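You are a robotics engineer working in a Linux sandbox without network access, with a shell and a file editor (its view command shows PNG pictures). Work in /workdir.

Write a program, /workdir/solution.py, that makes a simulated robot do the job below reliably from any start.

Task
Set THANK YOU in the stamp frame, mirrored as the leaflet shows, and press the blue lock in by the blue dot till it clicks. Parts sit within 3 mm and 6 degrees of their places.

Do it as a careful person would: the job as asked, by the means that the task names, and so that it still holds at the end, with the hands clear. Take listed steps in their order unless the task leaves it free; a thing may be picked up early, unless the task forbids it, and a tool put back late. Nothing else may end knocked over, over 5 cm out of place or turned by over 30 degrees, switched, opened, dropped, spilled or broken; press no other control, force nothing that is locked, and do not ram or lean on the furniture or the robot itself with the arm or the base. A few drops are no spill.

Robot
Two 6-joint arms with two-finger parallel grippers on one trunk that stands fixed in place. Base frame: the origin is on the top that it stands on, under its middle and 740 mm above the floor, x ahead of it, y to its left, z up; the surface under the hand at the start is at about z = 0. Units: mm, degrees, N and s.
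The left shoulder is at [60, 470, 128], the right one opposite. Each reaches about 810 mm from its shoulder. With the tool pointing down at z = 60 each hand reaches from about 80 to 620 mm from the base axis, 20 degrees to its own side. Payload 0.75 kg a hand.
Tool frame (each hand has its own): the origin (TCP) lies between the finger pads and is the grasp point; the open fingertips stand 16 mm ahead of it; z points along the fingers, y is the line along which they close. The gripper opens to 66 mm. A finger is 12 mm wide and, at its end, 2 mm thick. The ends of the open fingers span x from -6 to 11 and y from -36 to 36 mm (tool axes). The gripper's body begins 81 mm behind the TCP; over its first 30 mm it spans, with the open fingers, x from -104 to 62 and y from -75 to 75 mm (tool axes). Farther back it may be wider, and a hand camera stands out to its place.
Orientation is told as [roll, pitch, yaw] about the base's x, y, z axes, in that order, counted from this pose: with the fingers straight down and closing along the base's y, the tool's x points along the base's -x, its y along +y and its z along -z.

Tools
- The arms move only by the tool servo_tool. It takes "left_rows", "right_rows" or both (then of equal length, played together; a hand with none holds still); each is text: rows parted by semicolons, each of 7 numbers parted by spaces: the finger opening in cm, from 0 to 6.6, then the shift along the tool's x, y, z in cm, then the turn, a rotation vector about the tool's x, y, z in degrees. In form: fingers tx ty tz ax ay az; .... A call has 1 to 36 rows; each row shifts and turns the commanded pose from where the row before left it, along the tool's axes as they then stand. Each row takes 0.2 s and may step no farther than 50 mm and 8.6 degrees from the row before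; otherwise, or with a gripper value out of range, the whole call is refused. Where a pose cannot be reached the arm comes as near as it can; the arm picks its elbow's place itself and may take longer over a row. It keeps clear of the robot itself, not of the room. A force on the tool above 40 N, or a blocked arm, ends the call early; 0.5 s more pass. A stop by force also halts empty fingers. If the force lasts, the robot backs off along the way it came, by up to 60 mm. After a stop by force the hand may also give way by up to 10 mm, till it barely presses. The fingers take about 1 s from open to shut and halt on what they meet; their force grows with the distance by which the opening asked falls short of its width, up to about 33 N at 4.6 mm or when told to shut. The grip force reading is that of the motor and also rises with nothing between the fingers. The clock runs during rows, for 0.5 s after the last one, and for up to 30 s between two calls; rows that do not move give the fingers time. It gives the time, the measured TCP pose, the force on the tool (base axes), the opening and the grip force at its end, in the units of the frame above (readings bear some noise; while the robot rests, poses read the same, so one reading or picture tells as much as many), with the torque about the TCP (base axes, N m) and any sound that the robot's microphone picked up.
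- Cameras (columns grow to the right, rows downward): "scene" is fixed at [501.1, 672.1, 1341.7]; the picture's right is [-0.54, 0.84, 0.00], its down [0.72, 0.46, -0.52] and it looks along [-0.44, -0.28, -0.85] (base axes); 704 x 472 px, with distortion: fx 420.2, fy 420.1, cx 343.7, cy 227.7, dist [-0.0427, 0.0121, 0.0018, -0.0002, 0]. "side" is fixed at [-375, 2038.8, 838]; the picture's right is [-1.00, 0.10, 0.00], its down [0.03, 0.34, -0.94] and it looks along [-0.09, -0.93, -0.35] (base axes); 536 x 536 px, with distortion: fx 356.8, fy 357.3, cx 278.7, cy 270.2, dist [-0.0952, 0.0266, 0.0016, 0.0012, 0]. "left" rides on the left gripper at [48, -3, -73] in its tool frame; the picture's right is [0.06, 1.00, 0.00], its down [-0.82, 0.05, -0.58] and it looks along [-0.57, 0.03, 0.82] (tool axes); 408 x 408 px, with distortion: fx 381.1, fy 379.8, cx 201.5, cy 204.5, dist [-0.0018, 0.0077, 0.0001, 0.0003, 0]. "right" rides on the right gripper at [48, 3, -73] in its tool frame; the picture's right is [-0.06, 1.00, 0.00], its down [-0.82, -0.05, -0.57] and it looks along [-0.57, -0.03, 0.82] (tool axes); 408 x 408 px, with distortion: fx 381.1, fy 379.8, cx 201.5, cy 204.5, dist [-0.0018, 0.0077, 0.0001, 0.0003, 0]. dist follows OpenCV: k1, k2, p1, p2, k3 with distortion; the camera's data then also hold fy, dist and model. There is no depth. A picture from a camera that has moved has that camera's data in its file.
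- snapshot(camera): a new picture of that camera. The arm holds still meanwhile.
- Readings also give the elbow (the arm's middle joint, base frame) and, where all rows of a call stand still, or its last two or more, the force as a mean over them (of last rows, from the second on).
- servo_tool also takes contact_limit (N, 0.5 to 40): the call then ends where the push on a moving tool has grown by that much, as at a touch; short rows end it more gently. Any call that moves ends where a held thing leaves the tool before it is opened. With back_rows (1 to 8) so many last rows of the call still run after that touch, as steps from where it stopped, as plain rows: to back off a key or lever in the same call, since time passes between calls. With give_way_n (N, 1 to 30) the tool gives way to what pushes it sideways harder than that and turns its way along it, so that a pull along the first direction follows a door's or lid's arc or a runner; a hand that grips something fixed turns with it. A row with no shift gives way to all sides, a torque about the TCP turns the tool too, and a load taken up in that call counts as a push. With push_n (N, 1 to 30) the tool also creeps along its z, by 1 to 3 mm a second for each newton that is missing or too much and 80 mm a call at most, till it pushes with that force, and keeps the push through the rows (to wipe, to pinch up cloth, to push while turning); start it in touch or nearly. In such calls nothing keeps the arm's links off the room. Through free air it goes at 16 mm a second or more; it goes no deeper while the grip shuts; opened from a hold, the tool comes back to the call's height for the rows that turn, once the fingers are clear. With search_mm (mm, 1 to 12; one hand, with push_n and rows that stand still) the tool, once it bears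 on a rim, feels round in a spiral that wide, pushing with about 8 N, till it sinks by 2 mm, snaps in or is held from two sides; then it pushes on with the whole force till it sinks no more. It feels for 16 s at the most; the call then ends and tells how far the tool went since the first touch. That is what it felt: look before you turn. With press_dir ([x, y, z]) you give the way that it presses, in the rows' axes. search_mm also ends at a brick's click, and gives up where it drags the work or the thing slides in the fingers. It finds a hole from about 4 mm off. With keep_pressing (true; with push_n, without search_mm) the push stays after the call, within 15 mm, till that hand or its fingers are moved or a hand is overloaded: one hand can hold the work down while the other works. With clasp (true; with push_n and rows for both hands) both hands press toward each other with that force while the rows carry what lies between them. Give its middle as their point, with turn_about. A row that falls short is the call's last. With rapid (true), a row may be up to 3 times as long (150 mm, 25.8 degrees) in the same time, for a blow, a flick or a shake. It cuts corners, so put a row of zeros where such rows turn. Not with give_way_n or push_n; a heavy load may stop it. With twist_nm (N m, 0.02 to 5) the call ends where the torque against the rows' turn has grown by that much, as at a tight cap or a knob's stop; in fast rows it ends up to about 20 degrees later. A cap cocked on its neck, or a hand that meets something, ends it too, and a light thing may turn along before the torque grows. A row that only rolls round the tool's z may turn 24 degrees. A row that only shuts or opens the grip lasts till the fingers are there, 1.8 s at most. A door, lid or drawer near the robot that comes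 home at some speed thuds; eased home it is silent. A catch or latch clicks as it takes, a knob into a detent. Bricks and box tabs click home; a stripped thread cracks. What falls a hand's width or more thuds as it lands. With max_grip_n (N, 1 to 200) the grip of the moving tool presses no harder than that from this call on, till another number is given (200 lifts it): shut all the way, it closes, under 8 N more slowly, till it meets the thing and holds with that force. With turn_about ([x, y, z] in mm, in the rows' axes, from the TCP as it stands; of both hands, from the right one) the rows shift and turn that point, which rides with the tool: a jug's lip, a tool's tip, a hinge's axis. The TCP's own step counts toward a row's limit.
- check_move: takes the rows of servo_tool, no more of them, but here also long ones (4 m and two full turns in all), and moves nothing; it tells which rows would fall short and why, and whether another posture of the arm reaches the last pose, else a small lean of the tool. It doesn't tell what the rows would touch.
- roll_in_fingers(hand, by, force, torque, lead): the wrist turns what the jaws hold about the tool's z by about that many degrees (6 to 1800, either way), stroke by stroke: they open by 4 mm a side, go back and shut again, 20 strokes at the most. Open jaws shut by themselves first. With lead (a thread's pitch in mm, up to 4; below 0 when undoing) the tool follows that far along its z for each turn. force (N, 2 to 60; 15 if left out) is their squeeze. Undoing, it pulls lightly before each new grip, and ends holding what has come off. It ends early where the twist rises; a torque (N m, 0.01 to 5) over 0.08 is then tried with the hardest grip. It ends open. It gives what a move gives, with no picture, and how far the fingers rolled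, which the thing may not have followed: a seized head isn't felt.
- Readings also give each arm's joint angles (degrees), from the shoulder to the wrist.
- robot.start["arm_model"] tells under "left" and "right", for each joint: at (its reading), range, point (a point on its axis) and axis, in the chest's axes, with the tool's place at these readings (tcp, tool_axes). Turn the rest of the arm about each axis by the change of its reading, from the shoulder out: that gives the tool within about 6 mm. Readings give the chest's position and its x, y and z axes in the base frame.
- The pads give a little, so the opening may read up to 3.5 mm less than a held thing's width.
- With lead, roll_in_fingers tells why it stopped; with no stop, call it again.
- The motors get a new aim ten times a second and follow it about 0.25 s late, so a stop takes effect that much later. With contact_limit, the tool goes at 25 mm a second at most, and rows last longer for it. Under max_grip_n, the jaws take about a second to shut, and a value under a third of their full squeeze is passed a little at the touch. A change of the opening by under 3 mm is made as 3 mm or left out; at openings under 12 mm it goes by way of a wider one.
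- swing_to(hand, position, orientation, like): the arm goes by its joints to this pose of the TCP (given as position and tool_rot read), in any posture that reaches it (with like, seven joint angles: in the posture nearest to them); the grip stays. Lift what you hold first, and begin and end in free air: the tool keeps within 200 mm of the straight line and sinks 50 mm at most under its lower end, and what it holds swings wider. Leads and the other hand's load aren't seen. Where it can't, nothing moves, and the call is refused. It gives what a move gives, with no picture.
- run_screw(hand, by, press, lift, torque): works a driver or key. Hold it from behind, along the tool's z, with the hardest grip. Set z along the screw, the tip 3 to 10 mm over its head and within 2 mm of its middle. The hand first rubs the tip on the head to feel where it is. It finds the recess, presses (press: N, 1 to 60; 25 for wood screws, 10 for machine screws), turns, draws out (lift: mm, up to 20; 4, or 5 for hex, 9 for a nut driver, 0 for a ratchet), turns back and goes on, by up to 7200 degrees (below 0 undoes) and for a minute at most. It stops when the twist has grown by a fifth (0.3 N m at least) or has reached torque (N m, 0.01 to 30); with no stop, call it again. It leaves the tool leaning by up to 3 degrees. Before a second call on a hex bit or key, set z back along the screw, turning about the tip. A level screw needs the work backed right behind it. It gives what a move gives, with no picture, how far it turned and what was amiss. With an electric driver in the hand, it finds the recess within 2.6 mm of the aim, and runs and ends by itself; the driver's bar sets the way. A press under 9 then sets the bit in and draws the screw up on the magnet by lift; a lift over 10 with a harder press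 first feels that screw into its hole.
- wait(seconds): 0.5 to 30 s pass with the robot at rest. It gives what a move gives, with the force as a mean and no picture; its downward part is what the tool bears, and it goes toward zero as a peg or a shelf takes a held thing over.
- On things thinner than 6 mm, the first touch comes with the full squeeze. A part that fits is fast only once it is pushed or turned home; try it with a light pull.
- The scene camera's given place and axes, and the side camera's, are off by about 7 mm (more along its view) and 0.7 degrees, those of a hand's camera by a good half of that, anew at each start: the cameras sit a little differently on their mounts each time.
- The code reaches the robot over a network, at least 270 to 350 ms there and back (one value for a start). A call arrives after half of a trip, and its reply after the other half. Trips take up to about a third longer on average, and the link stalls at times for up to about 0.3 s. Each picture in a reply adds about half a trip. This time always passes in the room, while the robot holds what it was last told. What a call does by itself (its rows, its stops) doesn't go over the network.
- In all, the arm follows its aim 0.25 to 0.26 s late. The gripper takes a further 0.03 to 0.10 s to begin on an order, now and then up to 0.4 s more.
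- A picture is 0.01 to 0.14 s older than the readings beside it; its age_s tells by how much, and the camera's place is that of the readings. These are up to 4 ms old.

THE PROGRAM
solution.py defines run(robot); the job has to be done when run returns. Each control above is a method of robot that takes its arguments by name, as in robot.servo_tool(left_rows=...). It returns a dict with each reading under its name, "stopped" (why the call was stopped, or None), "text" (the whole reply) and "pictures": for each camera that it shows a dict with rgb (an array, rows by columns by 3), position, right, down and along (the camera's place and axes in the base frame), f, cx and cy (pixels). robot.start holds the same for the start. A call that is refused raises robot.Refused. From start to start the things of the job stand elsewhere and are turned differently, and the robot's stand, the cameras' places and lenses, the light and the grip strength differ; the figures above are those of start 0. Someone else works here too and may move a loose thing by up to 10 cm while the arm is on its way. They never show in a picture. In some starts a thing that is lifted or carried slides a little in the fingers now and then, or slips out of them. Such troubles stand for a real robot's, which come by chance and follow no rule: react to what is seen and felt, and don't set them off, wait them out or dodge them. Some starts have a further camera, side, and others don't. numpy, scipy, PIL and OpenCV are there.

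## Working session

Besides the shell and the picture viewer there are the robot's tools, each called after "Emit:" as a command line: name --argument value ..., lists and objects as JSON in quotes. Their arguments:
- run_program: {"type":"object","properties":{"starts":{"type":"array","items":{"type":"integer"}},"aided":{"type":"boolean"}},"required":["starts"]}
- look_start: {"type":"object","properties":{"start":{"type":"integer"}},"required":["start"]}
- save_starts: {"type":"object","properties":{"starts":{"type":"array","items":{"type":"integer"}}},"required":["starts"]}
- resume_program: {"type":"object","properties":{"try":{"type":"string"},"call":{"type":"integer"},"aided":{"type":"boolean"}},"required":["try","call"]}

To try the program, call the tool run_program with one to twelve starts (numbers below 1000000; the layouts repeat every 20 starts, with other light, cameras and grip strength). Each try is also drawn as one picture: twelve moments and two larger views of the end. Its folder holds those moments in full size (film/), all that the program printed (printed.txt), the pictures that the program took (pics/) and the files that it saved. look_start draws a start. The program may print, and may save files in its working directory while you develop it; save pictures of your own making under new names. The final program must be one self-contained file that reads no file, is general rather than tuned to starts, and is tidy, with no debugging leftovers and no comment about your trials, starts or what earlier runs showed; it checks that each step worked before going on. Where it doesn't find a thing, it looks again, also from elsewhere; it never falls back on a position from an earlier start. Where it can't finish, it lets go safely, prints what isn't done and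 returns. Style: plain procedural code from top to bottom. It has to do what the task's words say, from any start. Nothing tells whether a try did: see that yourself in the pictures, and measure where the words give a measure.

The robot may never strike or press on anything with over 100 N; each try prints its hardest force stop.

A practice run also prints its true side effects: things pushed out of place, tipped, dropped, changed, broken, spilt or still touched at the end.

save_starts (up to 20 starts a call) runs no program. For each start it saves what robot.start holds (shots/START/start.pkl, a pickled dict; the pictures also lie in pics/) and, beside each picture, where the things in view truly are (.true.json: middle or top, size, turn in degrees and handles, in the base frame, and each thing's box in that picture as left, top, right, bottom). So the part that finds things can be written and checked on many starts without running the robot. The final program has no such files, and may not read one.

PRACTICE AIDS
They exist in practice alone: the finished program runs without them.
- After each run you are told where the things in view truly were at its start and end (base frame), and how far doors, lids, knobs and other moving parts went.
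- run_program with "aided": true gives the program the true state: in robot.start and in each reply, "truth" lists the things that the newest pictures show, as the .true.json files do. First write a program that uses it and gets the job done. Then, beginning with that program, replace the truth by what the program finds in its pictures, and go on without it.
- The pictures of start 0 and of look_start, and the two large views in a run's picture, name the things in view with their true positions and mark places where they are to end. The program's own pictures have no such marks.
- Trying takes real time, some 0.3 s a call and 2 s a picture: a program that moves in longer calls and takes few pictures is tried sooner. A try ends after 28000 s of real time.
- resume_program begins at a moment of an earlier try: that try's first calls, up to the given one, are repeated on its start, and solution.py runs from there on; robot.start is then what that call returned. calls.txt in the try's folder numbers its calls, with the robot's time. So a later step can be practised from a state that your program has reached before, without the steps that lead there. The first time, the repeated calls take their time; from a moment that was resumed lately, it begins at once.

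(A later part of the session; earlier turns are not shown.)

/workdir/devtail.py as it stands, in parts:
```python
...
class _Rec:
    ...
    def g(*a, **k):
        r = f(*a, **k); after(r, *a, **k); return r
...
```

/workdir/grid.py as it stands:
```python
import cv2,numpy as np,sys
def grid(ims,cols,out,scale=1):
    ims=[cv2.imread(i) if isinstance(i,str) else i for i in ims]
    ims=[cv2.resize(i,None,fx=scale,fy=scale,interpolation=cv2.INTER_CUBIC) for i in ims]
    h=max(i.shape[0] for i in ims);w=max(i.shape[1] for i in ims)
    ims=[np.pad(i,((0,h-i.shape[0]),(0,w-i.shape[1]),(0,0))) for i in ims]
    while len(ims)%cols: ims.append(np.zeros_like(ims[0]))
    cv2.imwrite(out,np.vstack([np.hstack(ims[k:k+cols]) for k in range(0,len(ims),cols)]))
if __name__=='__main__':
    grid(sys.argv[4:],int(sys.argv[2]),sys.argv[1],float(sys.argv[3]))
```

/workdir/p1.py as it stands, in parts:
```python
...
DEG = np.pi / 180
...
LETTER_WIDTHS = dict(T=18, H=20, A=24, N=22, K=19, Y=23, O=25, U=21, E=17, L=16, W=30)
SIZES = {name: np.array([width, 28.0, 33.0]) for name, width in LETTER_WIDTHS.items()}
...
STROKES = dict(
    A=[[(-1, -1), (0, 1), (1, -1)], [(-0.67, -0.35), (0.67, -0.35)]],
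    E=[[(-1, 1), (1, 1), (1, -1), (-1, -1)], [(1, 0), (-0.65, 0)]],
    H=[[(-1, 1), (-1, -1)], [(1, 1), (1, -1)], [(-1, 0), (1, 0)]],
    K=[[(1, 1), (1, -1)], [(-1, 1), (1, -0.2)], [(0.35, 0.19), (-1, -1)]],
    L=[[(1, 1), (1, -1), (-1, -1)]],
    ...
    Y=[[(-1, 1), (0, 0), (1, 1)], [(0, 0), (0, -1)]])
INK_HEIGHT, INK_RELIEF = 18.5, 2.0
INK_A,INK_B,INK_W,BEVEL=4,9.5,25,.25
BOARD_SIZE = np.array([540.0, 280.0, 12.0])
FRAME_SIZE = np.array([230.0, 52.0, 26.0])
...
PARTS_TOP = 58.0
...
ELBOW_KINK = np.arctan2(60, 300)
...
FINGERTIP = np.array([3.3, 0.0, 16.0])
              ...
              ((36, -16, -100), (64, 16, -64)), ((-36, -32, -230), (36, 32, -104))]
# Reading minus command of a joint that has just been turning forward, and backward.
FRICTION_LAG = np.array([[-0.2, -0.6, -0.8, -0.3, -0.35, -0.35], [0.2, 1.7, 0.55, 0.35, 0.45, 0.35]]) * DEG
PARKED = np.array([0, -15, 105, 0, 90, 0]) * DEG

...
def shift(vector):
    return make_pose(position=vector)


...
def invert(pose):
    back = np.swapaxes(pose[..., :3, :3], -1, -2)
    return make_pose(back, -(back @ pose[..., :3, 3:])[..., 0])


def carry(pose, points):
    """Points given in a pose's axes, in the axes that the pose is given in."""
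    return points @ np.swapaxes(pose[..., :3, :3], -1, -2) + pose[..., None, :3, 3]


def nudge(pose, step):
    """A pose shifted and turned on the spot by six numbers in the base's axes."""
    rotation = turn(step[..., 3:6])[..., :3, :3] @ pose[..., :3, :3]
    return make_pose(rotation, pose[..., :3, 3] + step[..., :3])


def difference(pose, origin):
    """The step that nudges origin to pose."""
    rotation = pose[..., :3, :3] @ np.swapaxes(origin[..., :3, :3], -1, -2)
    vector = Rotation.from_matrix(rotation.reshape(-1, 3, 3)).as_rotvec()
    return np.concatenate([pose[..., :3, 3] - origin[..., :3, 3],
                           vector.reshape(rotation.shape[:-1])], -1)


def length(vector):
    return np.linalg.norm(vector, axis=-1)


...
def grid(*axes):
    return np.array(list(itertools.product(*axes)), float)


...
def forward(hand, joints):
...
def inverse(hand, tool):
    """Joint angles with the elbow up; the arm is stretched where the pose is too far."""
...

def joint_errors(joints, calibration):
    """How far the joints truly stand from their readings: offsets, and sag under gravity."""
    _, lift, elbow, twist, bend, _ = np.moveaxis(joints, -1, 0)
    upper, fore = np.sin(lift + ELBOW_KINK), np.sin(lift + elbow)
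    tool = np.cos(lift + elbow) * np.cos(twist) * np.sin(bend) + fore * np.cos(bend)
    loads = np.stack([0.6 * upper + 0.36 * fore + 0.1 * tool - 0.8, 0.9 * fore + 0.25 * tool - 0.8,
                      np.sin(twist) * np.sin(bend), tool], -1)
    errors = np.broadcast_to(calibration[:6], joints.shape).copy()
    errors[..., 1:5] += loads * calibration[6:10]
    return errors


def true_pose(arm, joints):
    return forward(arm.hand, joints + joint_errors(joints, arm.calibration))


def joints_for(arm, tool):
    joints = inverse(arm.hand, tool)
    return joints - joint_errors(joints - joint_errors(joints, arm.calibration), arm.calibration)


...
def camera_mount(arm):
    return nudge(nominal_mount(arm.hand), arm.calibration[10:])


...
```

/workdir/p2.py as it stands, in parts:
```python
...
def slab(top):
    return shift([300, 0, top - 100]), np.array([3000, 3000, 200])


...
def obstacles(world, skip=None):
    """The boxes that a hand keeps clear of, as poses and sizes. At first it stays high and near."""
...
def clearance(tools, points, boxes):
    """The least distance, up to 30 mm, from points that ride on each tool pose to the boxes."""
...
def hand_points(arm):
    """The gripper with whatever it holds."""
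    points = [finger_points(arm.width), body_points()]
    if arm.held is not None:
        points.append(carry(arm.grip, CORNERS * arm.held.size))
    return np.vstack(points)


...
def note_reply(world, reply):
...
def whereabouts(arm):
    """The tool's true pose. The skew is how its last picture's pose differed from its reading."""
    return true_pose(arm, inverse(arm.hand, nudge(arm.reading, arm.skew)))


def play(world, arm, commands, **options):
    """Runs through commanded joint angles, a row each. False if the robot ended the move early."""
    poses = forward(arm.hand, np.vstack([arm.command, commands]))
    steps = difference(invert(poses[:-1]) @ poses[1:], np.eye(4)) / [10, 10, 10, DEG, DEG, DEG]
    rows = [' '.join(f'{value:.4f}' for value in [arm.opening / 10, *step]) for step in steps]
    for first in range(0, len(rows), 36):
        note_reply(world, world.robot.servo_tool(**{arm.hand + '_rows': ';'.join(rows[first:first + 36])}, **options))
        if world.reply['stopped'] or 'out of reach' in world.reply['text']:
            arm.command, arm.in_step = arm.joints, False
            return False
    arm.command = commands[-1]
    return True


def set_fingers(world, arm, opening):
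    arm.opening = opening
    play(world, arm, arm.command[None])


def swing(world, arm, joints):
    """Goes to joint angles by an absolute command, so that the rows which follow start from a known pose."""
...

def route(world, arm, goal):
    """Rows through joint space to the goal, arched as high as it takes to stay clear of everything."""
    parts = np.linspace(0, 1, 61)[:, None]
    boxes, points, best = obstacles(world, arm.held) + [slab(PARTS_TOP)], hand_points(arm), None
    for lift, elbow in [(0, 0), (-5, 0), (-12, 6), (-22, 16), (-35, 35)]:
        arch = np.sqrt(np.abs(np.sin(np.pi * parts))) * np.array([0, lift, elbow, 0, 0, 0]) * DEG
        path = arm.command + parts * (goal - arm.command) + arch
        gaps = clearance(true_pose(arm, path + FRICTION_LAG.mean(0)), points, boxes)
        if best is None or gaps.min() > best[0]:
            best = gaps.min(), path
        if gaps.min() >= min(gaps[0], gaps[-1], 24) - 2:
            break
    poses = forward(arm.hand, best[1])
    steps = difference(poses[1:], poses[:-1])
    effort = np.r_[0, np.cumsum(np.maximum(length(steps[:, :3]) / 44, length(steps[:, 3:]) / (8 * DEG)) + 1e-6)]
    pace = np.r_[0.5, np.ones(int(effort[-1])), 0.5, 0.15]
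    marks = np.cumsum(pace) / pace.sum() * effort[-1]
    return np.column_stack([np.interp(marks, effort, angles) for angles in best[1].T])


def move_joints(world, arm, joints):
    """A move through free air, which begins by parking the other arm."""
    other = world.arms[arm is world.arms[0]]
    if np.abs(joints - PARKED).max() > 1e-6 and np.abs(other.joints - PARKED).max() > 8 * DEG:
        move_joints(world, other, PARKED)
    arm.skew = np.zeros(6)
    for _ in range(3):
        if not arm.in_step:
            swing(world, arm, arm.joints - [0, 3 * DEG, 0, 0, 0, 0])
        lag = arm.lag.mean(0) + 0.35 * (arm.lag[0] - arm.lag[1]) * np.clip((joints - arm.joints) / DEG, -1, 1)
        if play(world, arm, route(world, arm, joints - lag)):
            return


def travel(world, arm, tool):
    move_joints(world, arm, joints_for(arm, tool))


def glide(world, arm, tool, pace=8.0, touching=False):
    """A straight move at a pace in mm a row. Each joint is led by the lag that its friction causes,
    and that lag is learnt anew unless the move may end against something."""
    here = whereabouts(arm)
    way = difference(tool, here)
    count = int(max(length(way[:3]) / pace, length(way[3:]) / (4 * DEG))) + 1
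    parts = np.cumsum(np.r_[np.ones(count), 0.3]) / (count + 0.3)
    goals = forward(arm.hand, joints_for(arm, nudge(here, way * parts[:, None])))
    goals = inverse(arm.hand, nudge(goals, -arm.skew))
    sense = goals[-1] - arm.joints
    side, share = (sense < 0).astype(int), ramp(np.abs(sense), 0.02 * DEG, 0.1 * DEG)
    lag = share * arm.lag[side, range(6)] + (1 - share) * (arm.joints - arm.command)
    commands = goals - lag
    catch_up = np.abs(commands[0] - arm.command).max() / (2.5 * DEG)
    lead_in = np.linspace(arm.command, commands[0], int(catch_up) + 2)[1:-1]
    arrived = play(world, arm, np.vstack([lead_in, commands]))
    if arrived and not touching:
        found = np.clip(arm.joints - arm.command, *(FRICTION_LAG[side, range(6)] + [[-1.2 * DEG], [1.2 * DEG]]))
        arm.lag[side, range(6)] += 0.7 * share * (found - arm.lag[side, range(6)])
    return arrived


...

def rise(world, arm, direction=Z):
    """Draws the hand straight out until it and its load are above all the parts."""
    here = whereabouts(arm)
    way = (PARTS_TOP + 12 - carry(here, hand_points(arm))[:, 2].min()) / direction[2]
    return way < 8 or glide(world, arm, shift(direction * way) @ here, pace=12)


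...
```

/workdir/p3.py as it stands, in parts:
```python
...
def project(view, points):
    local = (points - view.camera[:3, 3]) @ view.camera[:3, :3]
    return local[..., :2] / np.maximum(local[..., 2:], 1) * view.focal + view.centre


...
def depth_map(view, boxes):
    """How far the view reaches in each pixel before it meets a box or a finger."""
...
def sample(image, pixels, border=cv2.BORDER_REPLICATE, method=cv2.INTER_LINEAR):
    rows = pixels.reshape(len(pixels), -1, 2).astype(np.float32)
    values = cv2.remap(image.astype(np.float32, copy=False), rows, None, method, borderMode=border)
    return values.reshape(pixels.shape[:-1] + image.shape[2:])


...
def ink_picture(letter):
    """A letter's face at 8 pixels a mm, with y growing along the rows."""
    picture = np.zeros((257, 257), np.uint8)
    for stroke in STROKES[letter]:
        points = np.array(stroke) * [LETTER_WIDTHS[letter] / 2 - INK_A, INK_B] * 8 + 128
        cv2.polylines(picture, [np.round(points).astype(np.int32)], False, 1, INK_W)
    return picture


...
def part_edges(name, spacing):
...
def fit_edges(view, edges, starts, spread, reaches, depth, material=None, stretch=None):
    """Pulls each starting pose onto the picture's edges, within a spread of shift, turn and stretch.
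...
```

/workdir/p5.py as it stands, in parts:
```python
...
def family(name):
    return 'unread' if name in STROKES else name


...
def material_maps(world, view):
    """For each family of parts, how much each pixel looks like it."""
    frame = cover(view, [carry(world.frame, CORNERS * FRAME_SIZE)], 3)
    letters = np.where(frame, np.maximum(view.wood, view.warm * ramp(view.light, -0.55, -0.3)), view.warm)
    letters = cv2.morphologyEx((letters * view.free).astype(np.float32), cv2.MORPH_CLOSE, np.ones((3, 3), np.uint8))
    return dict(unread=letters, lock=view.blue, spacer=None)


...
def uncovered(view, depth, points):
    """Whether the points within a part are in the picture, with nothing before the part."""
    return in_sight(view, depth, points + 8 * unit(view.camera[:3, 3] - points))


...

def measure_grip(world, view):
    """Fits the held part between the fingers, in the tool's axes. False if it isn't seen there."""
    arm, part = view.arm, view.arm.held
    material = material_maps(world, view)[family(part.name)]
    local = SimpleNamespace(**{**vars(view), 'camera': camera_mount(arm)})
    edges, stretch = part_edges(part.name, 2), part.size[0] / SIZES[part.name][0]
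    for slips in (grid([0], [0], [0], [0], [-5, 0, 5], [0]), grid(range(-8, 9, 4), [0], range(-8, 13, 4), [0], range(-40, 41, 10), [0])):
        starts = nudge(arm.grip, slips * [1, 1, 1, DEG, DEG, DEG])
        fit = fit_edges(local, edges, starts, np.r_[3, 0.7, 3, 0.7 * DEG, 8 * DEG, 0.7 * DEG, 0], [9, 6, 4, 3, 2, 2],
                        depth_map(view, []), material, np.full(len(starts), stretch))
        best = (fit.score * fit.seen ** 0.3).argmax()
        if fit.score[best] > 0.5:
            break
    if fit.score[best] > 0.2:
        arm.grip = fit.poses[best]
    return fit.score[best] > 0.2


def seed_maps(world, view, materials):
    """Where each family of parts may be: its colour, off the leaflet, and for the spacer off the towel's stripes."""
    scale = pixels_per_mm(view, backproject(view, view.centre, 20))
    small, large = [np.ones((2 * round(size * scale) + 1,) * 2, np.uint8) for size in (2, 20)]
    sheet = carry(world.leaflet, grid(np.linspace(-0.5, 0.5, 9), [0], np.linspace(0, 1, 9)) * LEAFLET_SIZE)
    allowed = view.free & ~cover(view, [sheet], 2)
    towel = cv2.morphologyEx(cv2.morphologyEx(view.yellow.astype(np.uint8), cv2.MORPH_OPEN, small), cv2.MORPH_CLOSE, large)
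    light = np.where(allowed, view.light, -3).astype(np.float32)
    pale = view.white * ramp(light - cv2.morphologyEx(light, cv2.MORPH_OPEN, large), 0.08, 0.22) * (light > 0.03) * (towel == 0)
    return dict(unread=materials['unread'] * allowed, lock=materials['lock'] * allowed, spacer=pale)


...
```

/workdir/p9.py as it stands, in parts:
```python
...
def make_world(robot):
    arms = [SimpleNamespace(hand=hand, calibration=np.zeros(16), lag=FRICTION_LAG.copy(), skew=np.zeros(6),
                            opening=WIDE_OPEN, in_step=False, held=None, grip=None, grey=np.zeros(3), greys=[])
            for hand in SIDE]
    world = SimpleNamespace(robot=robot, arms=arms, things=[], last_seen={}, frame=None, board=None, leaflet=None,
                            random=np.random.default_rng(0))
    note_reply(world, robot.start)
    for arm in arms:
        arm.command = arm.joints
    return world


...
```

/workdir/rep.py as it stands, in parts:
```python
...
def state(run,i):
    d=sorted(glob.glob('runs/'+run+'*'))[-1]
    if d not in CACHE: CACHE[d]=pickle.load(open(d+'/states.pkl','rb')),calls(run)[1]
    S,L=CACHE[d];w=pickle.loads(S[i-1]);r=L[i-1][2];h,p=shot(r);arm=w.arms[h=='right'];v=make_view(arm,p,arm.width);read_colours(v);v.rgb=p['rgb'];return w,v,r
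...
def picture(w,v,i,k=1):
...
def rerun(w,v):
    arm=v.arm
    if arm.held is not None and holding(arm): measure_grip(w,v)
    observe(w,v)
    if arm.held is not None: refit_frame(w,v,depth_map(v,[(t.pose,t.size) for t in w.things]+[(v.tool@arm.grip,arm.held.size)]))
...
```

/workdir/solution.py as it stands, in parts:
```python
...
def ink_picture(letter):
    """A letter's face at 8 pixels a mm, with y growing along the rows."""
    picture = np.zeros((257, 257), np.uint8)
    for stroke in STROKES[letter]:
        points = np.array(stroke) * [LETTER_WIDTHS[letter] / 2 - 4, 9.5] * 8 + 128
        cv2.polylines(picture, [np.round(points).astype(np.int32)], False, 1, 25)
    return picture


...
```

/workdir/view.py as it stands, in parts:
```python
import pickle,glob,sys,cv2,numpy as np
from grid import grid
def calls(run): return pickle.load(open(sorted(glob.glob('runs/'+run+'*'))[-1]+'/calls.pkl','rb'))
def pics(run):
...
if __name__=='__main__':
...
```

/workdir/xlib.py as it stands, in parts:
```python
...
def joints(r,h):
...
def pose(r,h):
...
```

```bash
cd /workdir && cat e12.py; cat runs/011_start40/dbg.txt | cut -c1-220 | sed -n '60,260p'
```

```text
def band(j):
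    _, lift, el, tw, be, _ = j
    up, fo = np.sin(lift + ELBOW_KINK), np.sin(lift + el); to = np.cos(lift + el) * np.cos(tw) * np.sin(be) + fo * np.cos(be)
    g = .6 * up + .36 * fo + .1 * to - .7
    return np.array([0, 1.32 + 1.7 * g, .55, 0, -.05, 0]) * DEG, np.array([.2, 1.14 + .95 * g, .7, .3, .35, .3]) * DEG

def run(robot):
    world = make_world(robot); rng = np.random.default_rng(int(robot.start['left_position'][0] * 10)); R = []
    swing(world, world.arms[1], PARKED)
    for ai, p, yaw in [(0, (280, -30, 130), -90), (0, (400, 170, 130), -40), (1, (280, -20, 130), 90)]:
        arm = world.arms[ai]; home = shift(p) @ turn(Z, yaw * DEG) @ TOOL_DOWN
        travel(world, arm, home)
        for rep in range(8):
            for strat in rng.permutation(6):
                here = arm.reading
                big = rep % 4 == 3
                d = rng.normal(0, 1.8, 3) + (0.5 * (home[:3, 3] - here[:3, 3])) * [1, 1, 0 if big else .2] + big * Z * (20 if here[2, 3] < 130 else -20)
                goal = shift(here[:3, 3] + d - home[:3, 3]) @ home; g = inverse(arm.hand, goal); c, h = band(g); j0 = arm.joints; lag0 = j0 - arm.command
                sense = np.clip((g - j0) / (0.08 * DEG), -1, 1)
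                if strat < 3:
                    lag = np.abs(sense) * (c - np.sign(sense) * h * (0.85, 0.85, 0.6)[strat]) + (1 - np.abs(sense)) * lag0
                    n1, n2 = [(1, 2), (5, 6), (5, 6)][strat]
                    C = np.vstack([np.linspace(arm.command, j0 - lag, n1 + 1)[1:], (j0 - lag) + (g - j0) * (0.5 - 0.5 * np.cos(np.linspace(0, np.pi, n2 + 1)[1:]))[:, None]])
                else:
                    n, per, amp = [(13, 4, 1.5), (25, 4, 1.4), (31, 6, 1.25)][strat - 3]
                    k = np.arange(1, n + 1); wave = (np.cos(2 * np.pi * k / per) * (1 - k / n * 0.75) * amp)[:, None] * h
                    C = np.vstack([np.linspace(arm.command, g - c, 4)[1:], g - c + wave, g - c])
                play(world, arm, C)
                R.append(np.r_[ai, p[0], strat, big, difference(arm.reading @ shift(25 * Z), goal @ shift(25 * Z))[:3], np.degrees(arm.joints - g), np.degrees(g - j0), np.degrees(arm.joints - arm.command - c)])
    np.save('R.npy', np.array(R))
[85]     glide  [277. -55.  66.] miss [ 0.2 -1.2 -1.8 -0.3  0.1 -0. ] F [ 8. 12. -4.]
[86]   grip True change [-0.  -0.   0.1  0.  -0.   0. ] at [-4.8 -0.1  6.3] w 26.9
[86]   frame True [-0.1  0.3 -0.2 -0.2]
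[86]   line_up (array([-6.1,  0.6, 17.1, -0.1, -0.3,  0.2]), 6.1)
[87]     glide touch [277. -55.  46.] miss [ 1.2  0.5  2.7  0.2 -0.2 -0.1] F [ 0. -1. 10.]
[88]     glide touch [277. -65.  46.] miss [ 0.9  1.7  2.8  0.3 -0.3 -0.1] F [ 7. 13. -3.]
[89]   grip True change [ 0.1 -0.  -0.2  0.  -0.1  0. ] at [-4.7 -0.1  6. ] w 26.9
[89]   frame True [ 0.9 -0.7  0.3  0.1]
[89]   line_up (array([ 0.2,  0.3,  1.3,  0.2,  0.2, -0.2]), -0.2)
[89]   INSERT True
[90]   fingers 41 -> 41.0
[91]     glide  [278. -73.  72.] miss [ 1.2  1.1  1.4  0.1  0.2 -0.2] F [  0.   1. -10.]
[92]   LINE T[ 1.1 -0.6  2.   0.2  0.2  0.1]
[92] WORK H 0 H[431.6 146.5  28.4] ln0 s0.48 t=201
[92]   grasp H[431.6 146.5  28.4] ln0 s0.48 left ax1 tilt 0 c0.0 d0.1 s4.0 off [0. 4.]
[93]   travel right [  0. -15. 105.   0.  90.   0.] err [ 0.3 -0.1 -0.7 -0.  -0.   0.4] tcp [ 343. -469.  237.]
[94]   travel left [ -42.   30.   74.    2.   75. -136.] err [ 0.   0.8  0.4  0.2 -0.2 -0.1] tcp [433. 145.  78.]
[95]   grasp H[431.3 146.7  29.6] ln0 s0.36 left ax1 tilt 0 c-1.0 d0.1 s4.0 off [0. 4.]
[96]     glide  [431. 147.  51.] miss [ -4.    1.9 -13.3   0.7   1.4   0.1] F [ 3. -4.  5.]
[97]   grasp H[431.3 146.7  29.5] ln0 s0.49 left ax1 tilt 0 c-1.0 d0.1 s4.0 off [0. 4.]
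[98]     glide  [431. 147.  33.] miss [-0.2  0.5 -1.2  0.   0.1 -0.3] F [ 4. -4.  6.]
[99]   fingers 0 -> 26.9
[100]     glide  [431. 147.  89.] miss [ -0.7   2.  -10.4   1.1   0.9  -0.2] F [ -1.   1. -10.]
[101]   grip True change [-0.3 -0.   1.4  0.1  0.3 -0.2] at [ 0.3 -0.   4.2] w 26.9
[102]   travel left [ -68.   44.   45.    2.   89. -155.] err [ 0.1 -0.5  1.1  0.2 -0.5 -0.1] tcp [277. -40. 102.]
[103]   grip True change [ 0.4  0.  -1.8  0.   0.5 -0.1] at [ 0.7 -0.   2.4] w 26.9
[104]   travel left [-68.  45.  44.   2.  88.  25.] err [ 0.1  0.3 -0.1  0.1 -0.1 -0.2] tcp [277. -50. 100.]
[105]   grip True change [ 0.1  0.1 -0.6 -0.1 -0.2 -0.1] at [0.8 0.1 1.8] w 26.9
[106]   travel left [ -68.   45.   45.    3.   89. -154.] err [-0.   0.7  1.   0.1 -0.4  0.3] tcp [275. -40.  90.]
[107]   grip True change [-0.1 -0.1  0.3  0.   0.   0. ] at [ 0.8 -0.   2.1] w 26.9
[108]     glide  [278. -38.  61.] miss [-0.2  0.2  1.7 -0.1 -0.   0.2] F [  7. -17.   4.]
[109]     glide  [278. -38.  61.] miss [ 0.4  0.5 -3.5 -0.2 -0.   0.2] F [ 2. -8.  6.]
[110]     glide  [278. -38.  61.] miss [ 0.   1.7 -3.8  0.2  0.  -0. ] F [-10.  24.  -4.]
[111]     glide  [278. -38.  61.] miss [ 0.3  0.6 -2.1  0.5  0.2 -0.1] F [-10.  28.  -5.]
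[112]   grip True change [ 0.1  0.  -0.8 -0.1 -2.3 -0. ] at [ 0.9 -0.   1.4] w 26.9
[112]   frame True [0.2 0.4 0.6 0.2]
[112]   line_up (array([-6.5, -0.2, 16.6, -0.3,  2.8, -0.3]), 8.1)
[113]     glide  [278. -38.  61.] miss [-1.6  3.3 -6.8  1.1  0.3 -0.1] F [ 12. -30.   0.]
[114]     glide  [278. -38.  61.] miss [-0.4  1.3 -2.7  0.5  0.2 -0.1] F [ 0. -2. -7.]
[115]     glide  [278. -38.  61.] miss [ 0.3  0.8 -1.   0.2  0.1  0.2] F [ 3. -8. -5.]
[116]     glide  [278. -38.  61.] miss [ 0.8 -1.8  2.6 -0.7 -0.2 -0. ] F [ 12. -30.   1.]
[117]   grip True change [ 0.2 -0.  -0.4  0.1  0.1  0. ] at [ 1.1 -0.   1. ] w 26.9
[117]   frame True [-0.5 -1.2 -0.1 -0.5]
[117]   line_up (array([-6.5,  2.7, 21.6,  0.3, -0.9,  0.4]), 6.8)
[118]     glide  [277. -39.  60.] miss [ 1.8  0.2  2.3 -0.2 -0.1  0.2] F [-6. 15. -0.]
[119]     glide  [277. -39.  60.] miss [ 1.   0.2  0.1  0.1 -0.1 -0. ] F [ 0. -1.  4.]
[120]     glide  [277. -39.  60.] miss [-1.6  0.6 -1.5  0.3  0.2 -0.1] F [ 12. -29.   2.]
[121]     glide  [277. -39.  60.] miss [ 0.9  0.4  1.4 -0.1  0.1 -0. ] F [ 0. -4. -5.]
[122]   grip True change [-0.1 -0.   0.7  0.   1.   0.1] at [ 0.9 -0.   1.7] w 26.9
[122]   frame True [-0.4  0.3 -0.  -0. ]
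[122]   line_up (array([-7.2,  0.6, 19. , -0. , -1. ,  0.1]), 7.8)
[123]     glide touch [277. -38.  41.] miss [ 0.3 -0.2  3.3 -0.2 -0.2  0. ] F [ 2. -3.  9.]
[124]     glide touch [277. -49.  41.] miss [0.9 3.4 3.6 0.3 0.1 0.1] F [-12.  35.   4.]
[125]   grip True change [ 10.3  -0.2 -10.4  -0.1  15.8   0. ] at [11.3 -0.2 -8.8] w 26.9
[125]   frame True [0.6 0.  0.2 0.1]
[125]   line_up (array([ 10.1,   0.5,  12.6,  -0.2, -15.6,  -0.1]), -9.4)
[126]     glide touch [277. -38.  33.] miss [-1.2  3.6 10.4 -2.1 -1.1  0.1] F [  8. -18.  14.]
[127]   grip True change [10.  -0.5  5.8 -0.1  1.3  0.1] at [21.3 -0.6 -3. ] w 26.9
[127]   frame True [-1.4  2.4  0.2  0.1]
[127]   line_up (array([11.4,  0.4,  0.6,  0.9, -3.4, -0. ]), -8.4)
[127]   INSERT True
[128]   fingers 41 -> 40.3
[129]     glide  [277. -39.  72.] miss [ -5.   11.9 -11.4   0.8   0.5   0.1] F [-1.  4.  0.]
[130]   LINE H[11.4  0.4  0.6  0.9 -3.4 -0. ]
[131]     glide  [272. -30.  72.] miss [-0.2  3.6 -3.5 -0.2 -0.4 -0. ] F [ 3. -6. -6.]
[131] WORK T 1 None t=268
[131] SEARCH T
[132]   travel left [ -61.   31.   56.  -26.   69. -119.] err [-0.2  0.6 -0.8  0.4  0.7 -0.3] tcp [274. -79. 203.]
[133] WORK T 2 None t=271
[134]   travel left [ -60.   29.   73.  -30.   57. -110.] err [-0.3  0.3 -0.5  0.4  0.2 -0.4] tcp [272. -65. 131.]
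[136]   travel left [ -60.   29.   77.  -31.   54. -108.] err [-0.2  0.5 -0.1  0.1  0.1  0. ] tcp [270. -58. 112.]
[138]   travel left [ -60.   29.   77.  -31.   54. -108.] err [-0.1  0.4  0.1 -0.   0.2  0.1] tcp [270. -57. 112.]
[139] EXAMINED unread[277.3 -51.3  56. ] ln18 s0.40 -> unread[276.5 -45.2  41.5] ln0 s0.40
[139]   grasp unread[276.5 -45.2  41.5] ln0 s0.40 left ax0 tilt 45 c0.7 dinf s9.5 off [-4.  6.]
[140]   travel left [-88.  39.  70.  49.  74.  80.] err [-0.  -0.5  0.4 -0.4  0.1 -0.2] tcp [225. -56.  92.]
[141]   grasp unread[277.  -45.6  39.7] ln0 s0.45 left ax0 tilt 45 c0.1 dinf s9.5 off [-8.  4.]
[142]     glide  [264. -45.  64.] miss [-0.2 -0.9  2.2 -0.3 -0.2  0.3] F [-1. -4.  5.]
[143]   grasp unread[277.  -45.6  39.7] ln0 s0.45 left ax0 tilt 45 c0.1 dinf s9.5 off [-8.  4.]
[144]     glide  [280. -46.  48.] miss [-6.2 -6.  13.3 -1.5 -0.5 -0.9] F [-5. -4. 12.]
[145]     glide  [280. -46.  48.] miss [-5.5 -6.5 13.  -1.4 -0.7 -1.2] F [-8.  5. 15.]
[146]     glide  [280. -46.  48.] miss [-5.6 -5.8 13.  -1.4 -0.6 -0.9] F [-10.  15.  18.]
[147]     glide  [280. -46.  48.] miss [-5.6 -5.4 12.9 -1.3 -0.6 -0.7] F [-10.   9.  23.]
[148]   fingers 0 -> 33.4
[149]     glide  [274. -51. 108.] miss [13.8  9.9 -7.   0.5  1.6  2.2] F [-1.  2. -9.]
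[151]   fingers 41 -> 40.1
[152]   LINE 
[152] WORK T 3 None t=308
[153]   travel left [-76.  39.  62.  38.  77.  94.] err [ 1.1  1.4  0.3 -0.3 -0.2  0.2] tcp [319. -26.  92.]
[154] EXAMINED unread[309.5 -23.1  26. ] ln0 s0.51 -> None
[154] WORK T 4 None t=311
[155]   travel left [-73.  48.  49.  42.  57. 108.] err [ 1.   1.6  0.3 -0.7  0.2  0.1] tcp [ 369. -113.   88.]
[156] EXAMINED unread[ 370.7 -123.5   27.9] ln1 s0.70 -> L[ 369.9 -122.5   29.6] ln0 s0.65
[156] WORK T 5 None t=314
[157]   travel left [  0. -15. 105.   0.  90.   0.] err [ 0.6 -0.2  0.1  0.2 -0.   0.1] tcp [340. 474. 234.]
[158]   travel right [27. 43. 59. 29. 99. 53.] err [-0.1 -0.  -0.1 -0.6  0.1 -0.2] tcp [ 442. -168.   82.]
[159] EXAMINED unread[ 436.6 -170.7   28. ] ln0 s0.54 -> O[ 437.3 -174.7   29.5] ln0 s0.68
[159] WORK T 6 None t=325
[160]   travel right [47. 33. 69. 34. 88. 69.] err [-0.1  0.8 -0.1 -0.3 -0.2  0. ] tcp [306. -44. 110.]
[161] EXAMINED unread[300.1 -49.7  62.2] ln47 s0.39 -> None
[162]   travel left [  0. -15. 105.   0.  90.   0.] err [-0.   0.3  0.4  0.1 -0.1 -0.1] tcp [340. 470. 230.]
[163]   travel right [  0. -15. 105.   0.  90.   0.] err [-0.1 -0.  -0.4  0.1 -0.2  0.3] tcp [ 342. -470.  236.]
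```

View /workdir/start0/pics/000_left.png

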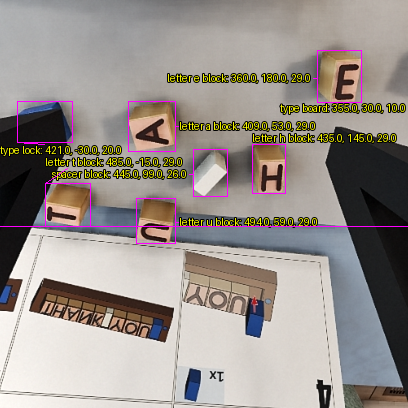

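```bash
cd /workdir && mkdir -p old/c4 && cp p[1-9].py old/c4/ && python - <<'E'
import re
def sub(f,a,b,n=1):
    s=open(f).read(); assert s.count(a)>=1,(f,a); open(f,'w').write(s.replace(a,b) if n==0 else s.replace(a,b,n))
sub('p1.py',"INK_HEIGHT, INK_RELIEF = 18.5, 2.0\nINK_A,INK_B,INK_W,BEVEL=4,9.5,25,.25\n","INK_HEIGHT, INK_RELIEF = 18.6, 1.9\nBEVEL = 0.25\n")
sub('p1.py',"""# Reading minus command of a joint that has just been turning forward, and backward.
FRICTION_LAG = np.array([[-0.2, -0.6, -0.8, -0.3, -0.35, -0.35], [0.2, 1.7, 0.55, 0.35, 0.45, 0.35]]) * DEG
""","")
sub('p3.py',"[LETTER_WIDTHS[letter] / 2 - INK_A, INK_B] * 8 + 128","[LETTER_WIDTHS[letter] / 2 - 4.1, 9.55] * 8 + 128")
sub('p3.py',"False, 1, INK_W)","False, 1, 25)")
s=open('p1.py').read()
a=s.index('def joint_errors');b=s.index('def true_pose')
s=s[:a]+'''def gravity_loads(joints):
    """How gravity loads the shoulder, the elbow and the two joints after it, each on a scale of about 1."""
    _, lift, elbow, twist, bend, _ = np.moveaxis(joints, -1, 0)
    upper, fore = np.sin(lift + ELBOW_KINK), np.sin(lift + elbow)
    tool = np.cos(lift + elbow) * np.cos(twist) * np.sin(bend) + fore * np.cos(bend)
    return np.stack([0.6 * upper + 0.36 * fore + 0.1 * tool - 0.8, 0.9 * fore + 0.25 * tool - 0.8,
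                     np.sin(twist) * np.sin(bend), tool], -1)


def joint_errors(joints, calibration):
    """How far the joints truly stand from their readings: offsets, and sag under gravity."""
    errors = np.broadcast_to(calibration[:6], joints.shape).copy()
    errors[..., 1:5] += gravity_loads(joints) * calibration[6:10]
    return errors


def friction_band(joints):
    """Reading minus command lies in a band: its middle and half width. A joint turns only at the band's edge."""
    loads = gravity_loads(joints)
    middle = np.array([0, 1.44, 0.48, 0.07, -0.06, 0]) + loads[..., :1] * [0, 1.6, 0, 0, 0, 0] + loads[..., 3:] * [0, 0, 0, 0, 0.3, 0]
    half = np.array([0.17, 1.2, 0.48, 0.22, 0.19, 0.21]) + loads[..., :1] * [0, 0.7, 0, 0, 0, 0]
    return middle * DEG, half * DEG


'''+s[b:]
open('p1.py','w').write(s)

s=open('p2.py').read()
a=s.index('def play(');b=s.index('def set_fingers')
s=s[:a]+'''def effort(hand, path):
    """How many rows each step of a path through joint space needs."""
    poses = forward(hand, path)
    steps = difference(poses[1:], poses[:-1])
    return np.maximum(length(steps[:, :3]) / 47, length(steps[:, 3:]) / (8.2 * DEG)) + 1e-6


def play(world, arm, commands, **options):
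    """Runs through commanded joint angles, a row or more each. False if the robot ended the move early."""
    path = np.vstack([arm.command, commands])
    counts = np.ceil(effort(arm.hand, path)).astype(int)
    pieces = [np.linspace(start, end, count + 1)[1:] for start, end, count in zip(path, commands, counts)]
    poses = forward(arm.hand, np.vstack([arm.command, *pieces]))
    steps = difference(invert(poses[:-1]) @ poses[1:], np.eye(4)) / [10, 10, 10, DEG, DEG, DEG]
    rows = [' '.join(f'{value:.4f}' for value in [arm.opening / 10, *step]) for step in steps]
    for first in range(0, len(rows), 36):
        note_reply(world, world.robot.servo_tool(**{arm.hand + '_rows': ';'.join(rows[first:first + 36])}, **options))
        if world.reply['stopped'] or 'out of reach' in world.reply['text']:
            arm.command, arm.in_step = arm.joints, False
            return False
    arm.command = commands[-1]
    return True


def drive(world, arm, path):
    """Takes the readings along a path. Each joint is led across its friction band a row before it has to turn,
    and one that is stuck beyond the band keeps some of that further lead for its first few degrees."""
    path = np.vstack([arm.joints, path])
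    middle, half = friction_band(path)
    lead = arm.command - arm.joints + middle[0]
    senses = [np.clip(lead / half[0], -1, 1)]
    stuck = np.clip(lead - senses[0] * half[0], -0.5 * DEG, 0.5 * DEG)
    for step in np.diff(path, axis=0):
        senses.append(np.clip(senses[-1] + step / (0.05 * DEG), -1, 1))
    senses = np.array(senses[1:] + senses[-1:])
    further = stuck * (stuck * senses > 0) * np.exp(-np.abs(path - path[0]) / (2 * DEG))
    return play(world, arm, path - middle + senses * half + further)


'''+s[b:]
a=s.index('def route(');b=s.index('def travel(')
s=s[:a]+'''def route(world, arm, goal):
    """A path through joint space to the goal, arched as high as it takes to stay clear of everything."""
    parts = np.linspace(0, 1, 61)[:, None]
    boxes, points, best = obstacles(world, arm.held) + [slab(PARTS_TOP)], hand_points(arm), None
    for lift, elbow in [(0, 0), (-5, 0), (-12, 6), (-22, 16), (-35, 35)]:
        arch = np.sqrt(np.abs(np.sin(np.pi * parts))) * np.array([0, lift, elbow, 0, 0, 0]) * DEG
        path = arm.joints + parts * (goal - arm.joints) + arch
        gaps = clearance(true_pose(arm, path), points, boxes)
        if best is None or gaps.min() > best[0]:
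            best = gaps.min(), path
        if gaps.min() >= min(gaps[0], gaps[-1], 24) - 2:
            break
    progress = np.r_[0, np.cumsum(1.08 * effort(arm.hand, best[1]))]
    pace = np.r_[0.5, np.ones(int(progress[-1])), 0.5, 0.15]
    marks = np.cumsum(pace) / pace.sum() * progress[-1]
    return np.column_stack([np.interp(marks, progress, angles) for angles in best[1].T])


def move_joints(world, arm, joints):
    """A move through free air, which begins by parking the other arm."""
    other = world.arms[arm is world.arms[0]]
    if np.abs(joints - PARKED).max() > 1e-6 and np.abs(other.joints - PARKED).max() > 8 * DEG:
        move_joints(world, other, PARKED)
    arm.skew = np.zeros(6)
    for _ in range(3):
        if not arm.in_step:
            swing(world, arm, arm.joints - [0, 3 * DEG, 0, 0, 0, 0])
        if drive(world, arm, route(world, arm, joints)):
            return


'''+s[b:]
a=s.index('def glide(');b=s.index('def rise(')
s=s[:a]+'''def glide(world, arm, tool, pace=8.0):
    """A straight move at a pace in mm a row."""
    here = whereabouts(arm)
    way = difference(tool, here)
    count = int(max(length(way[:3]) / pace, length(way[3:]) / (4 * DEG))) + 1
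    parts = np.cumsum(np.r_[np.ones(count), 0.3]) / (count + 0.3)
    readings = forward(arm.hand, joints_for(arm, nudge(here, way * parts[:, None])))
    return drive(world, arm, inverse(arm.hand, nudge(readings, -arm.skew)))


def tip_miss(arm, tool):
    """How the fingertips are shifted and turned from where a tool pose would put them, in the tool's axes."""
    return difference(invert(tool @ shift(FINGERTIP)) @ whereabouts(arm) @ shift(FINGERTIP), np.eye(4))


def place_tool(world, arm, tool, tolerances):
    """Glides to a pose and corrects what friction leaves over, until the fingertips are within
    tolerance along each of the tool's axes. False if something is in the way."""
    for _ in range(4):
        if not glide(world, arm, tool):
            return False
        miss = tip_miss(arm, tool)
        if length(miss[:3]) > 8:
            return False
        if (np.abs(miss) < [*tolerances, *[1.5 * DEG] * 3]).all():
            break
    return True


'''+s[b:]
open('p2.py','w').write(s)
sub('p9.py',"lag=FRICTION_LAG.copy(), ","")
E
grep -n "touching\|\.lag\|FRICTION_LAG" p*.py devhooks.py
```

```text
p7.py:92:        glide(world, arm, shift(-2 * Z) @ place @ invert(arm.grip), pace=4, touching=True)
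p7.py:132:            glide(world, arm, tool_at(entry, mouth), pace=3, touching=True)
p7.py:133:        glide(world, arm, tool_at(entry, -1), pace=3, touching=True)
p7.py:139:        glide(world, arm, tool_at(max(contact, 0) + push, -push / 2), pace=3, touching=True)
devhooks.py:22:_wrap('glide', lambda r, w, a, t, **k: dbg('    glide', 'touch' if k.get('touching') else '', (t @ shift(FINGERTIP))[:3, 3].round(0), 'miss', (difference(whereabouts(a) @ shift(FINGERTIP), t @ shift(FINGERTIP)) / _U).round(1), 'F', np.round(w.reply[a.hand + '_contact_force'])))
```

```bash
cd /workdir && python - <<'E'
s=open('p5.py').read()
a=s.index('def measure_grip');b=s.index('def seed_maps')
s=s[:a]+'''def measure_grip(world, view):
    """Fits the held part between the fingers, in the tool's axes: where it was, unless it has plainly slid."""
    arm, part = view.arm, view.arm.held
    material = material_maps(world, view)[family(part.name)]
    depth = depth_map(view, [(world.frame, FRAME_SIZE)] + [(thing.pose, thing.size) for thing in world.things])
    local = SimpleNamespace(**{**vars(view), 'camera': camera_mount(arm)})
    edges, stretch = part_edges(part.name, 2), part.size[0] / SIZES[part.name][0]
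    first, to_beat = arm.grip, 0.2
    for places, tilts, slack in [([0], [0], 1), ([-3, 0, 3], [-6, 0, 6], 2.5), (range(-9, 13, 3), range(-48, 49, 8), 2.5)]:
        starts = nudge(first, grid(places, [0], places, [0], np.array(tilts) * DEG, [0]))
        spread = np.r_[slack, 0.5, slack, 0.5 * DEG, 2.5 * slack * DEG, 0.5 * DEG, 0]
        fit = fit_edges(local, edges, starts, spread, [9, 6, 4, 3, 2, 2], depth, material, np.full(len(starts), stretch))
        scores = fit.score * np.minimum(fit.seen / (0.7 * np.median(fit.seen) + 1), 1)
        if scores.max() > to_beat:
            arm.grip, to_beat = fit.poses[scores.argmax()], scores.max() + 0.08
        if to_beat > 0.62 and slack > 1:
            break
    return to_beat - 0.08


'''+s[b:]
open('p5.py','w').write(s)
E
cat > t9.py <<'E'
from rep import *
U=np.array([1,1,1,DEG,DEG,DEG])
run=sys.argv[1];L=calls(run)[1];g=None;o=[]
for i,l in enumerate(L):
    if l[0]!='snapshot' or i<64: continue
    w,v,r=state(run,i+1);a=v.arm
    if a.held is None: g=None;continue
    if g is not None: a.grip=g
    g0=a.grip;t=time.time();s=measure_grip(w,v);g=a.grip
    print(i+1,a.held.name,'%.2f'%s,(difference(g,g0)/U).round(1),(g[:3,3]-FINGERTIP).round(1),'%.1fs'%(time.time()-t));o.append(picture(w,v,i+1))
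montage(o[:16],4,'v/a.png',1)
E
python t9.py 011
```

```text
74 T 0.89 [ 0.5 -0.   1.  -0.   0.6  0. ] [-4.8 -0.   6.2] 0.1s
76 T 0.76 [-0.  -0.   0.1  0.   0.3  0. ] [-4.8 -0.   6.3] 0.1s
81 T 0.74 [-0.  -0.   0.1  0.   0.  -0. ] [-4.8 -0.   6.4] 0.1s
86 T 0.76 [-0.1 -0.   0.1  0.   0.   0. ] [-4.9 -0.   6.5] 0.1s
89 T 0.72 [-0.   0.   0.1  0.   0.1  0. ] [-4.9 -0.   6.6] 0.1s
101 H 0.83 [-0.2 -0.   0.8  0.1  0.7 -0.2] [ 0.3 -0.   3.6] 0.1s
103 H 0.70 [ 0.2  0.  -0.4  0.   0.1 -0.1] [ 0.5 -0.   3.2] 0.1s
105 H 0.73 [ 0.   0.1 -0.2 -0.1 -0.1 -0. ] [0.5 0.1 3. ] 0.1s
107 H 0.73 [ 0.  -0.1 -0.1  0.  -0.   0. ] [0.6 0.  2.9] 0.1s
112 H 0.56 [ 0.3 -0.   0.   0.   0.9  0. ] [ 0.9 -0.   3. ] 0.1s
117 H 0.57 [ 0. -0.  0. -0.  0. -0.] [ 0.9 -0.   3. ] 0.1s
122 H 0.58 [-0.  -0.   0.1  0.  -0.  -0. ] [ 0.8 -0.   3. ] 0.1s
125 H 0.66 [-0.   0.   0.  -0.  -0.1  0. ] [ 0.8 -0.   3.1] 0.1s
127 H 0.60 [ 1.3 -0.1 -1.1 -0.2 12.8  0.2] [ 2.1 -0.1  2. ] 0.1s
150 unread 0.21 [-3.4  0.  -4.2 -0.  10.7  0. ] [-16.8   0.   12.5] 1.3s
```

View /workdir/v/a.png

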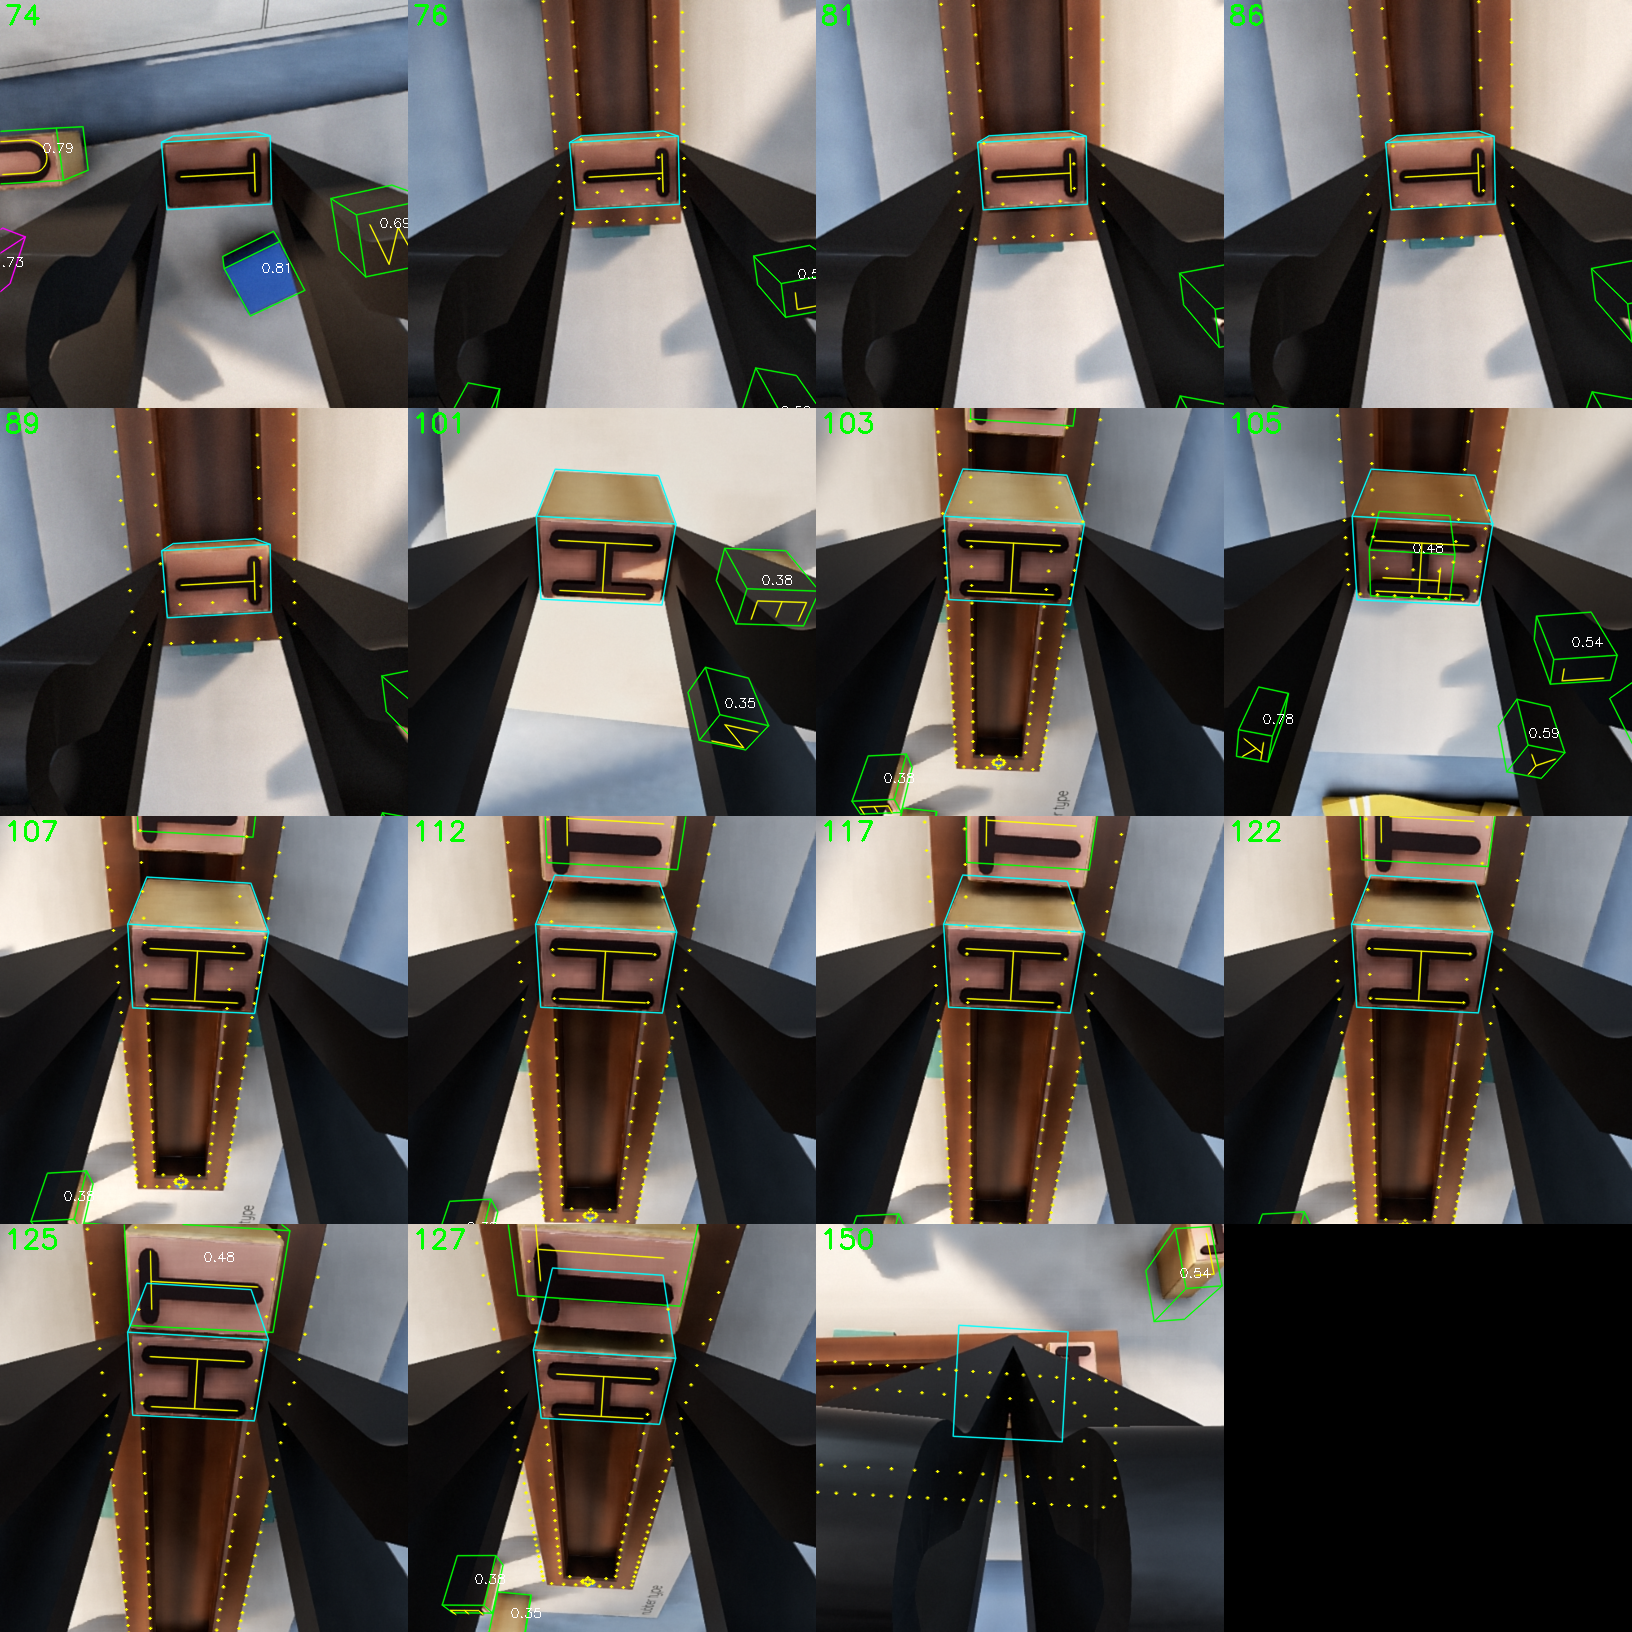

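```bash
cd /workdir && cat > t9.py <<'E'
from rep import *
run=sys.argv[1];o=[]
for i in map(int,sys.argv[2:]):
    w,v,r=state(run,i);rerun(w,v);o.append(picture(w,v,i));m=material_maps(w,v)['unread'];o.append(np.dstack([m*255]*3).astype(np.uint8))
    t=v.tints-v.arm.grey
    for th in w.things:
        if th.name in STROKES and uncovered(v,depth_map(v,[]),th.pose[None,None,:3,3]).all():
            p=project(v,carry(th.pose,grid([-.4,.4],[-.42,.42],[.5])*th.size))[None]
            print(i,th.name,'%.2f'%th.score,sample(v.rgb.astype(float),p)[0].mean(0).round(),sample(t,p)[0].mean(0))
montage(o,4,'v/a.png',1)
E
python - <<'E'
from view import calls
L=calls('011')[1];print([i+1 for i,l in enumerate(L) if l[0]=='snapshot'])
E
python t9.py 011 38 40 42 44 95 97
```

```text
[4, 6, 8, 10, 12, 14, 16, 18, 21, 23, 25, 27, 29, 31, 33, 35, 37, 39, 41, 43, 45, 48, 50, 52, 54, 56, 58, 60, 62, 64, 67, 74, 76, 81, 86, 89, 92, 95, 97, 101, 103, 105, 107, 112, 117, 122, 125, 127, 130, 133, 135, 137, 139, 141, 143, 150, 152, 154, 156, 159, 161]Traceback (most recent call last):
  File "/workdir/t9.py", line 4, in <module>
    w,v,r=state(run,i);rerun(w,v);o.append(picture(w,v,i));m=material_maps(w,v)['unread'];o.append(np.dstack([m*255]*3).astype(np.uint8))
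          ~~~~~^^^^^^^
  File "/workdir/rep.py", line 6, in state
    S,L=CACHE[d];w=pickle.loads(S[i-1]);r=L[i-1][2];h,p=shot(r);arm=w.arms[h=='right'];v=make_view(arm,p,arm.width);read_colours(v);v.rgb=p['rgb'];return w,v,r
                                ~^^^^^
KeyError: 37
```

```bash
cd /workdir && python t9.py 011 35 37 39 41 95 97
```

```text
35 K 0.77 [207. 169. 154.] [ 0.15  0.29 -0.04]
37 Y 0.66 [237. 210. 190.] [ 0.32  0.25 -0.  ]
39 Y 0.67 [158. 132. 119.] [-0.09  0.3  -0.04]
39 O 0.82 [196. 157. 142.] [ 0.1   0.33 -0.05]
41 O 0.75 [219. 177. 162.] [ 0.21  0.31 -0.05]
41 Y 0.62 [237. 208. 189.] [ 0.32  0.25 -0.01]
41 W 0.82 [199. 153. 139.] [ 0.05  0.38 -0.07]
41 L 0.62 [231. 199. 178.] [ 0.26  0.27 -0.01]
95 H 0.46 [240. 222. 201.] [0.13 0.13 0.01]
97 H 0.62 [184. 141. 122.] [-0.28  0.37 -0.07]
```

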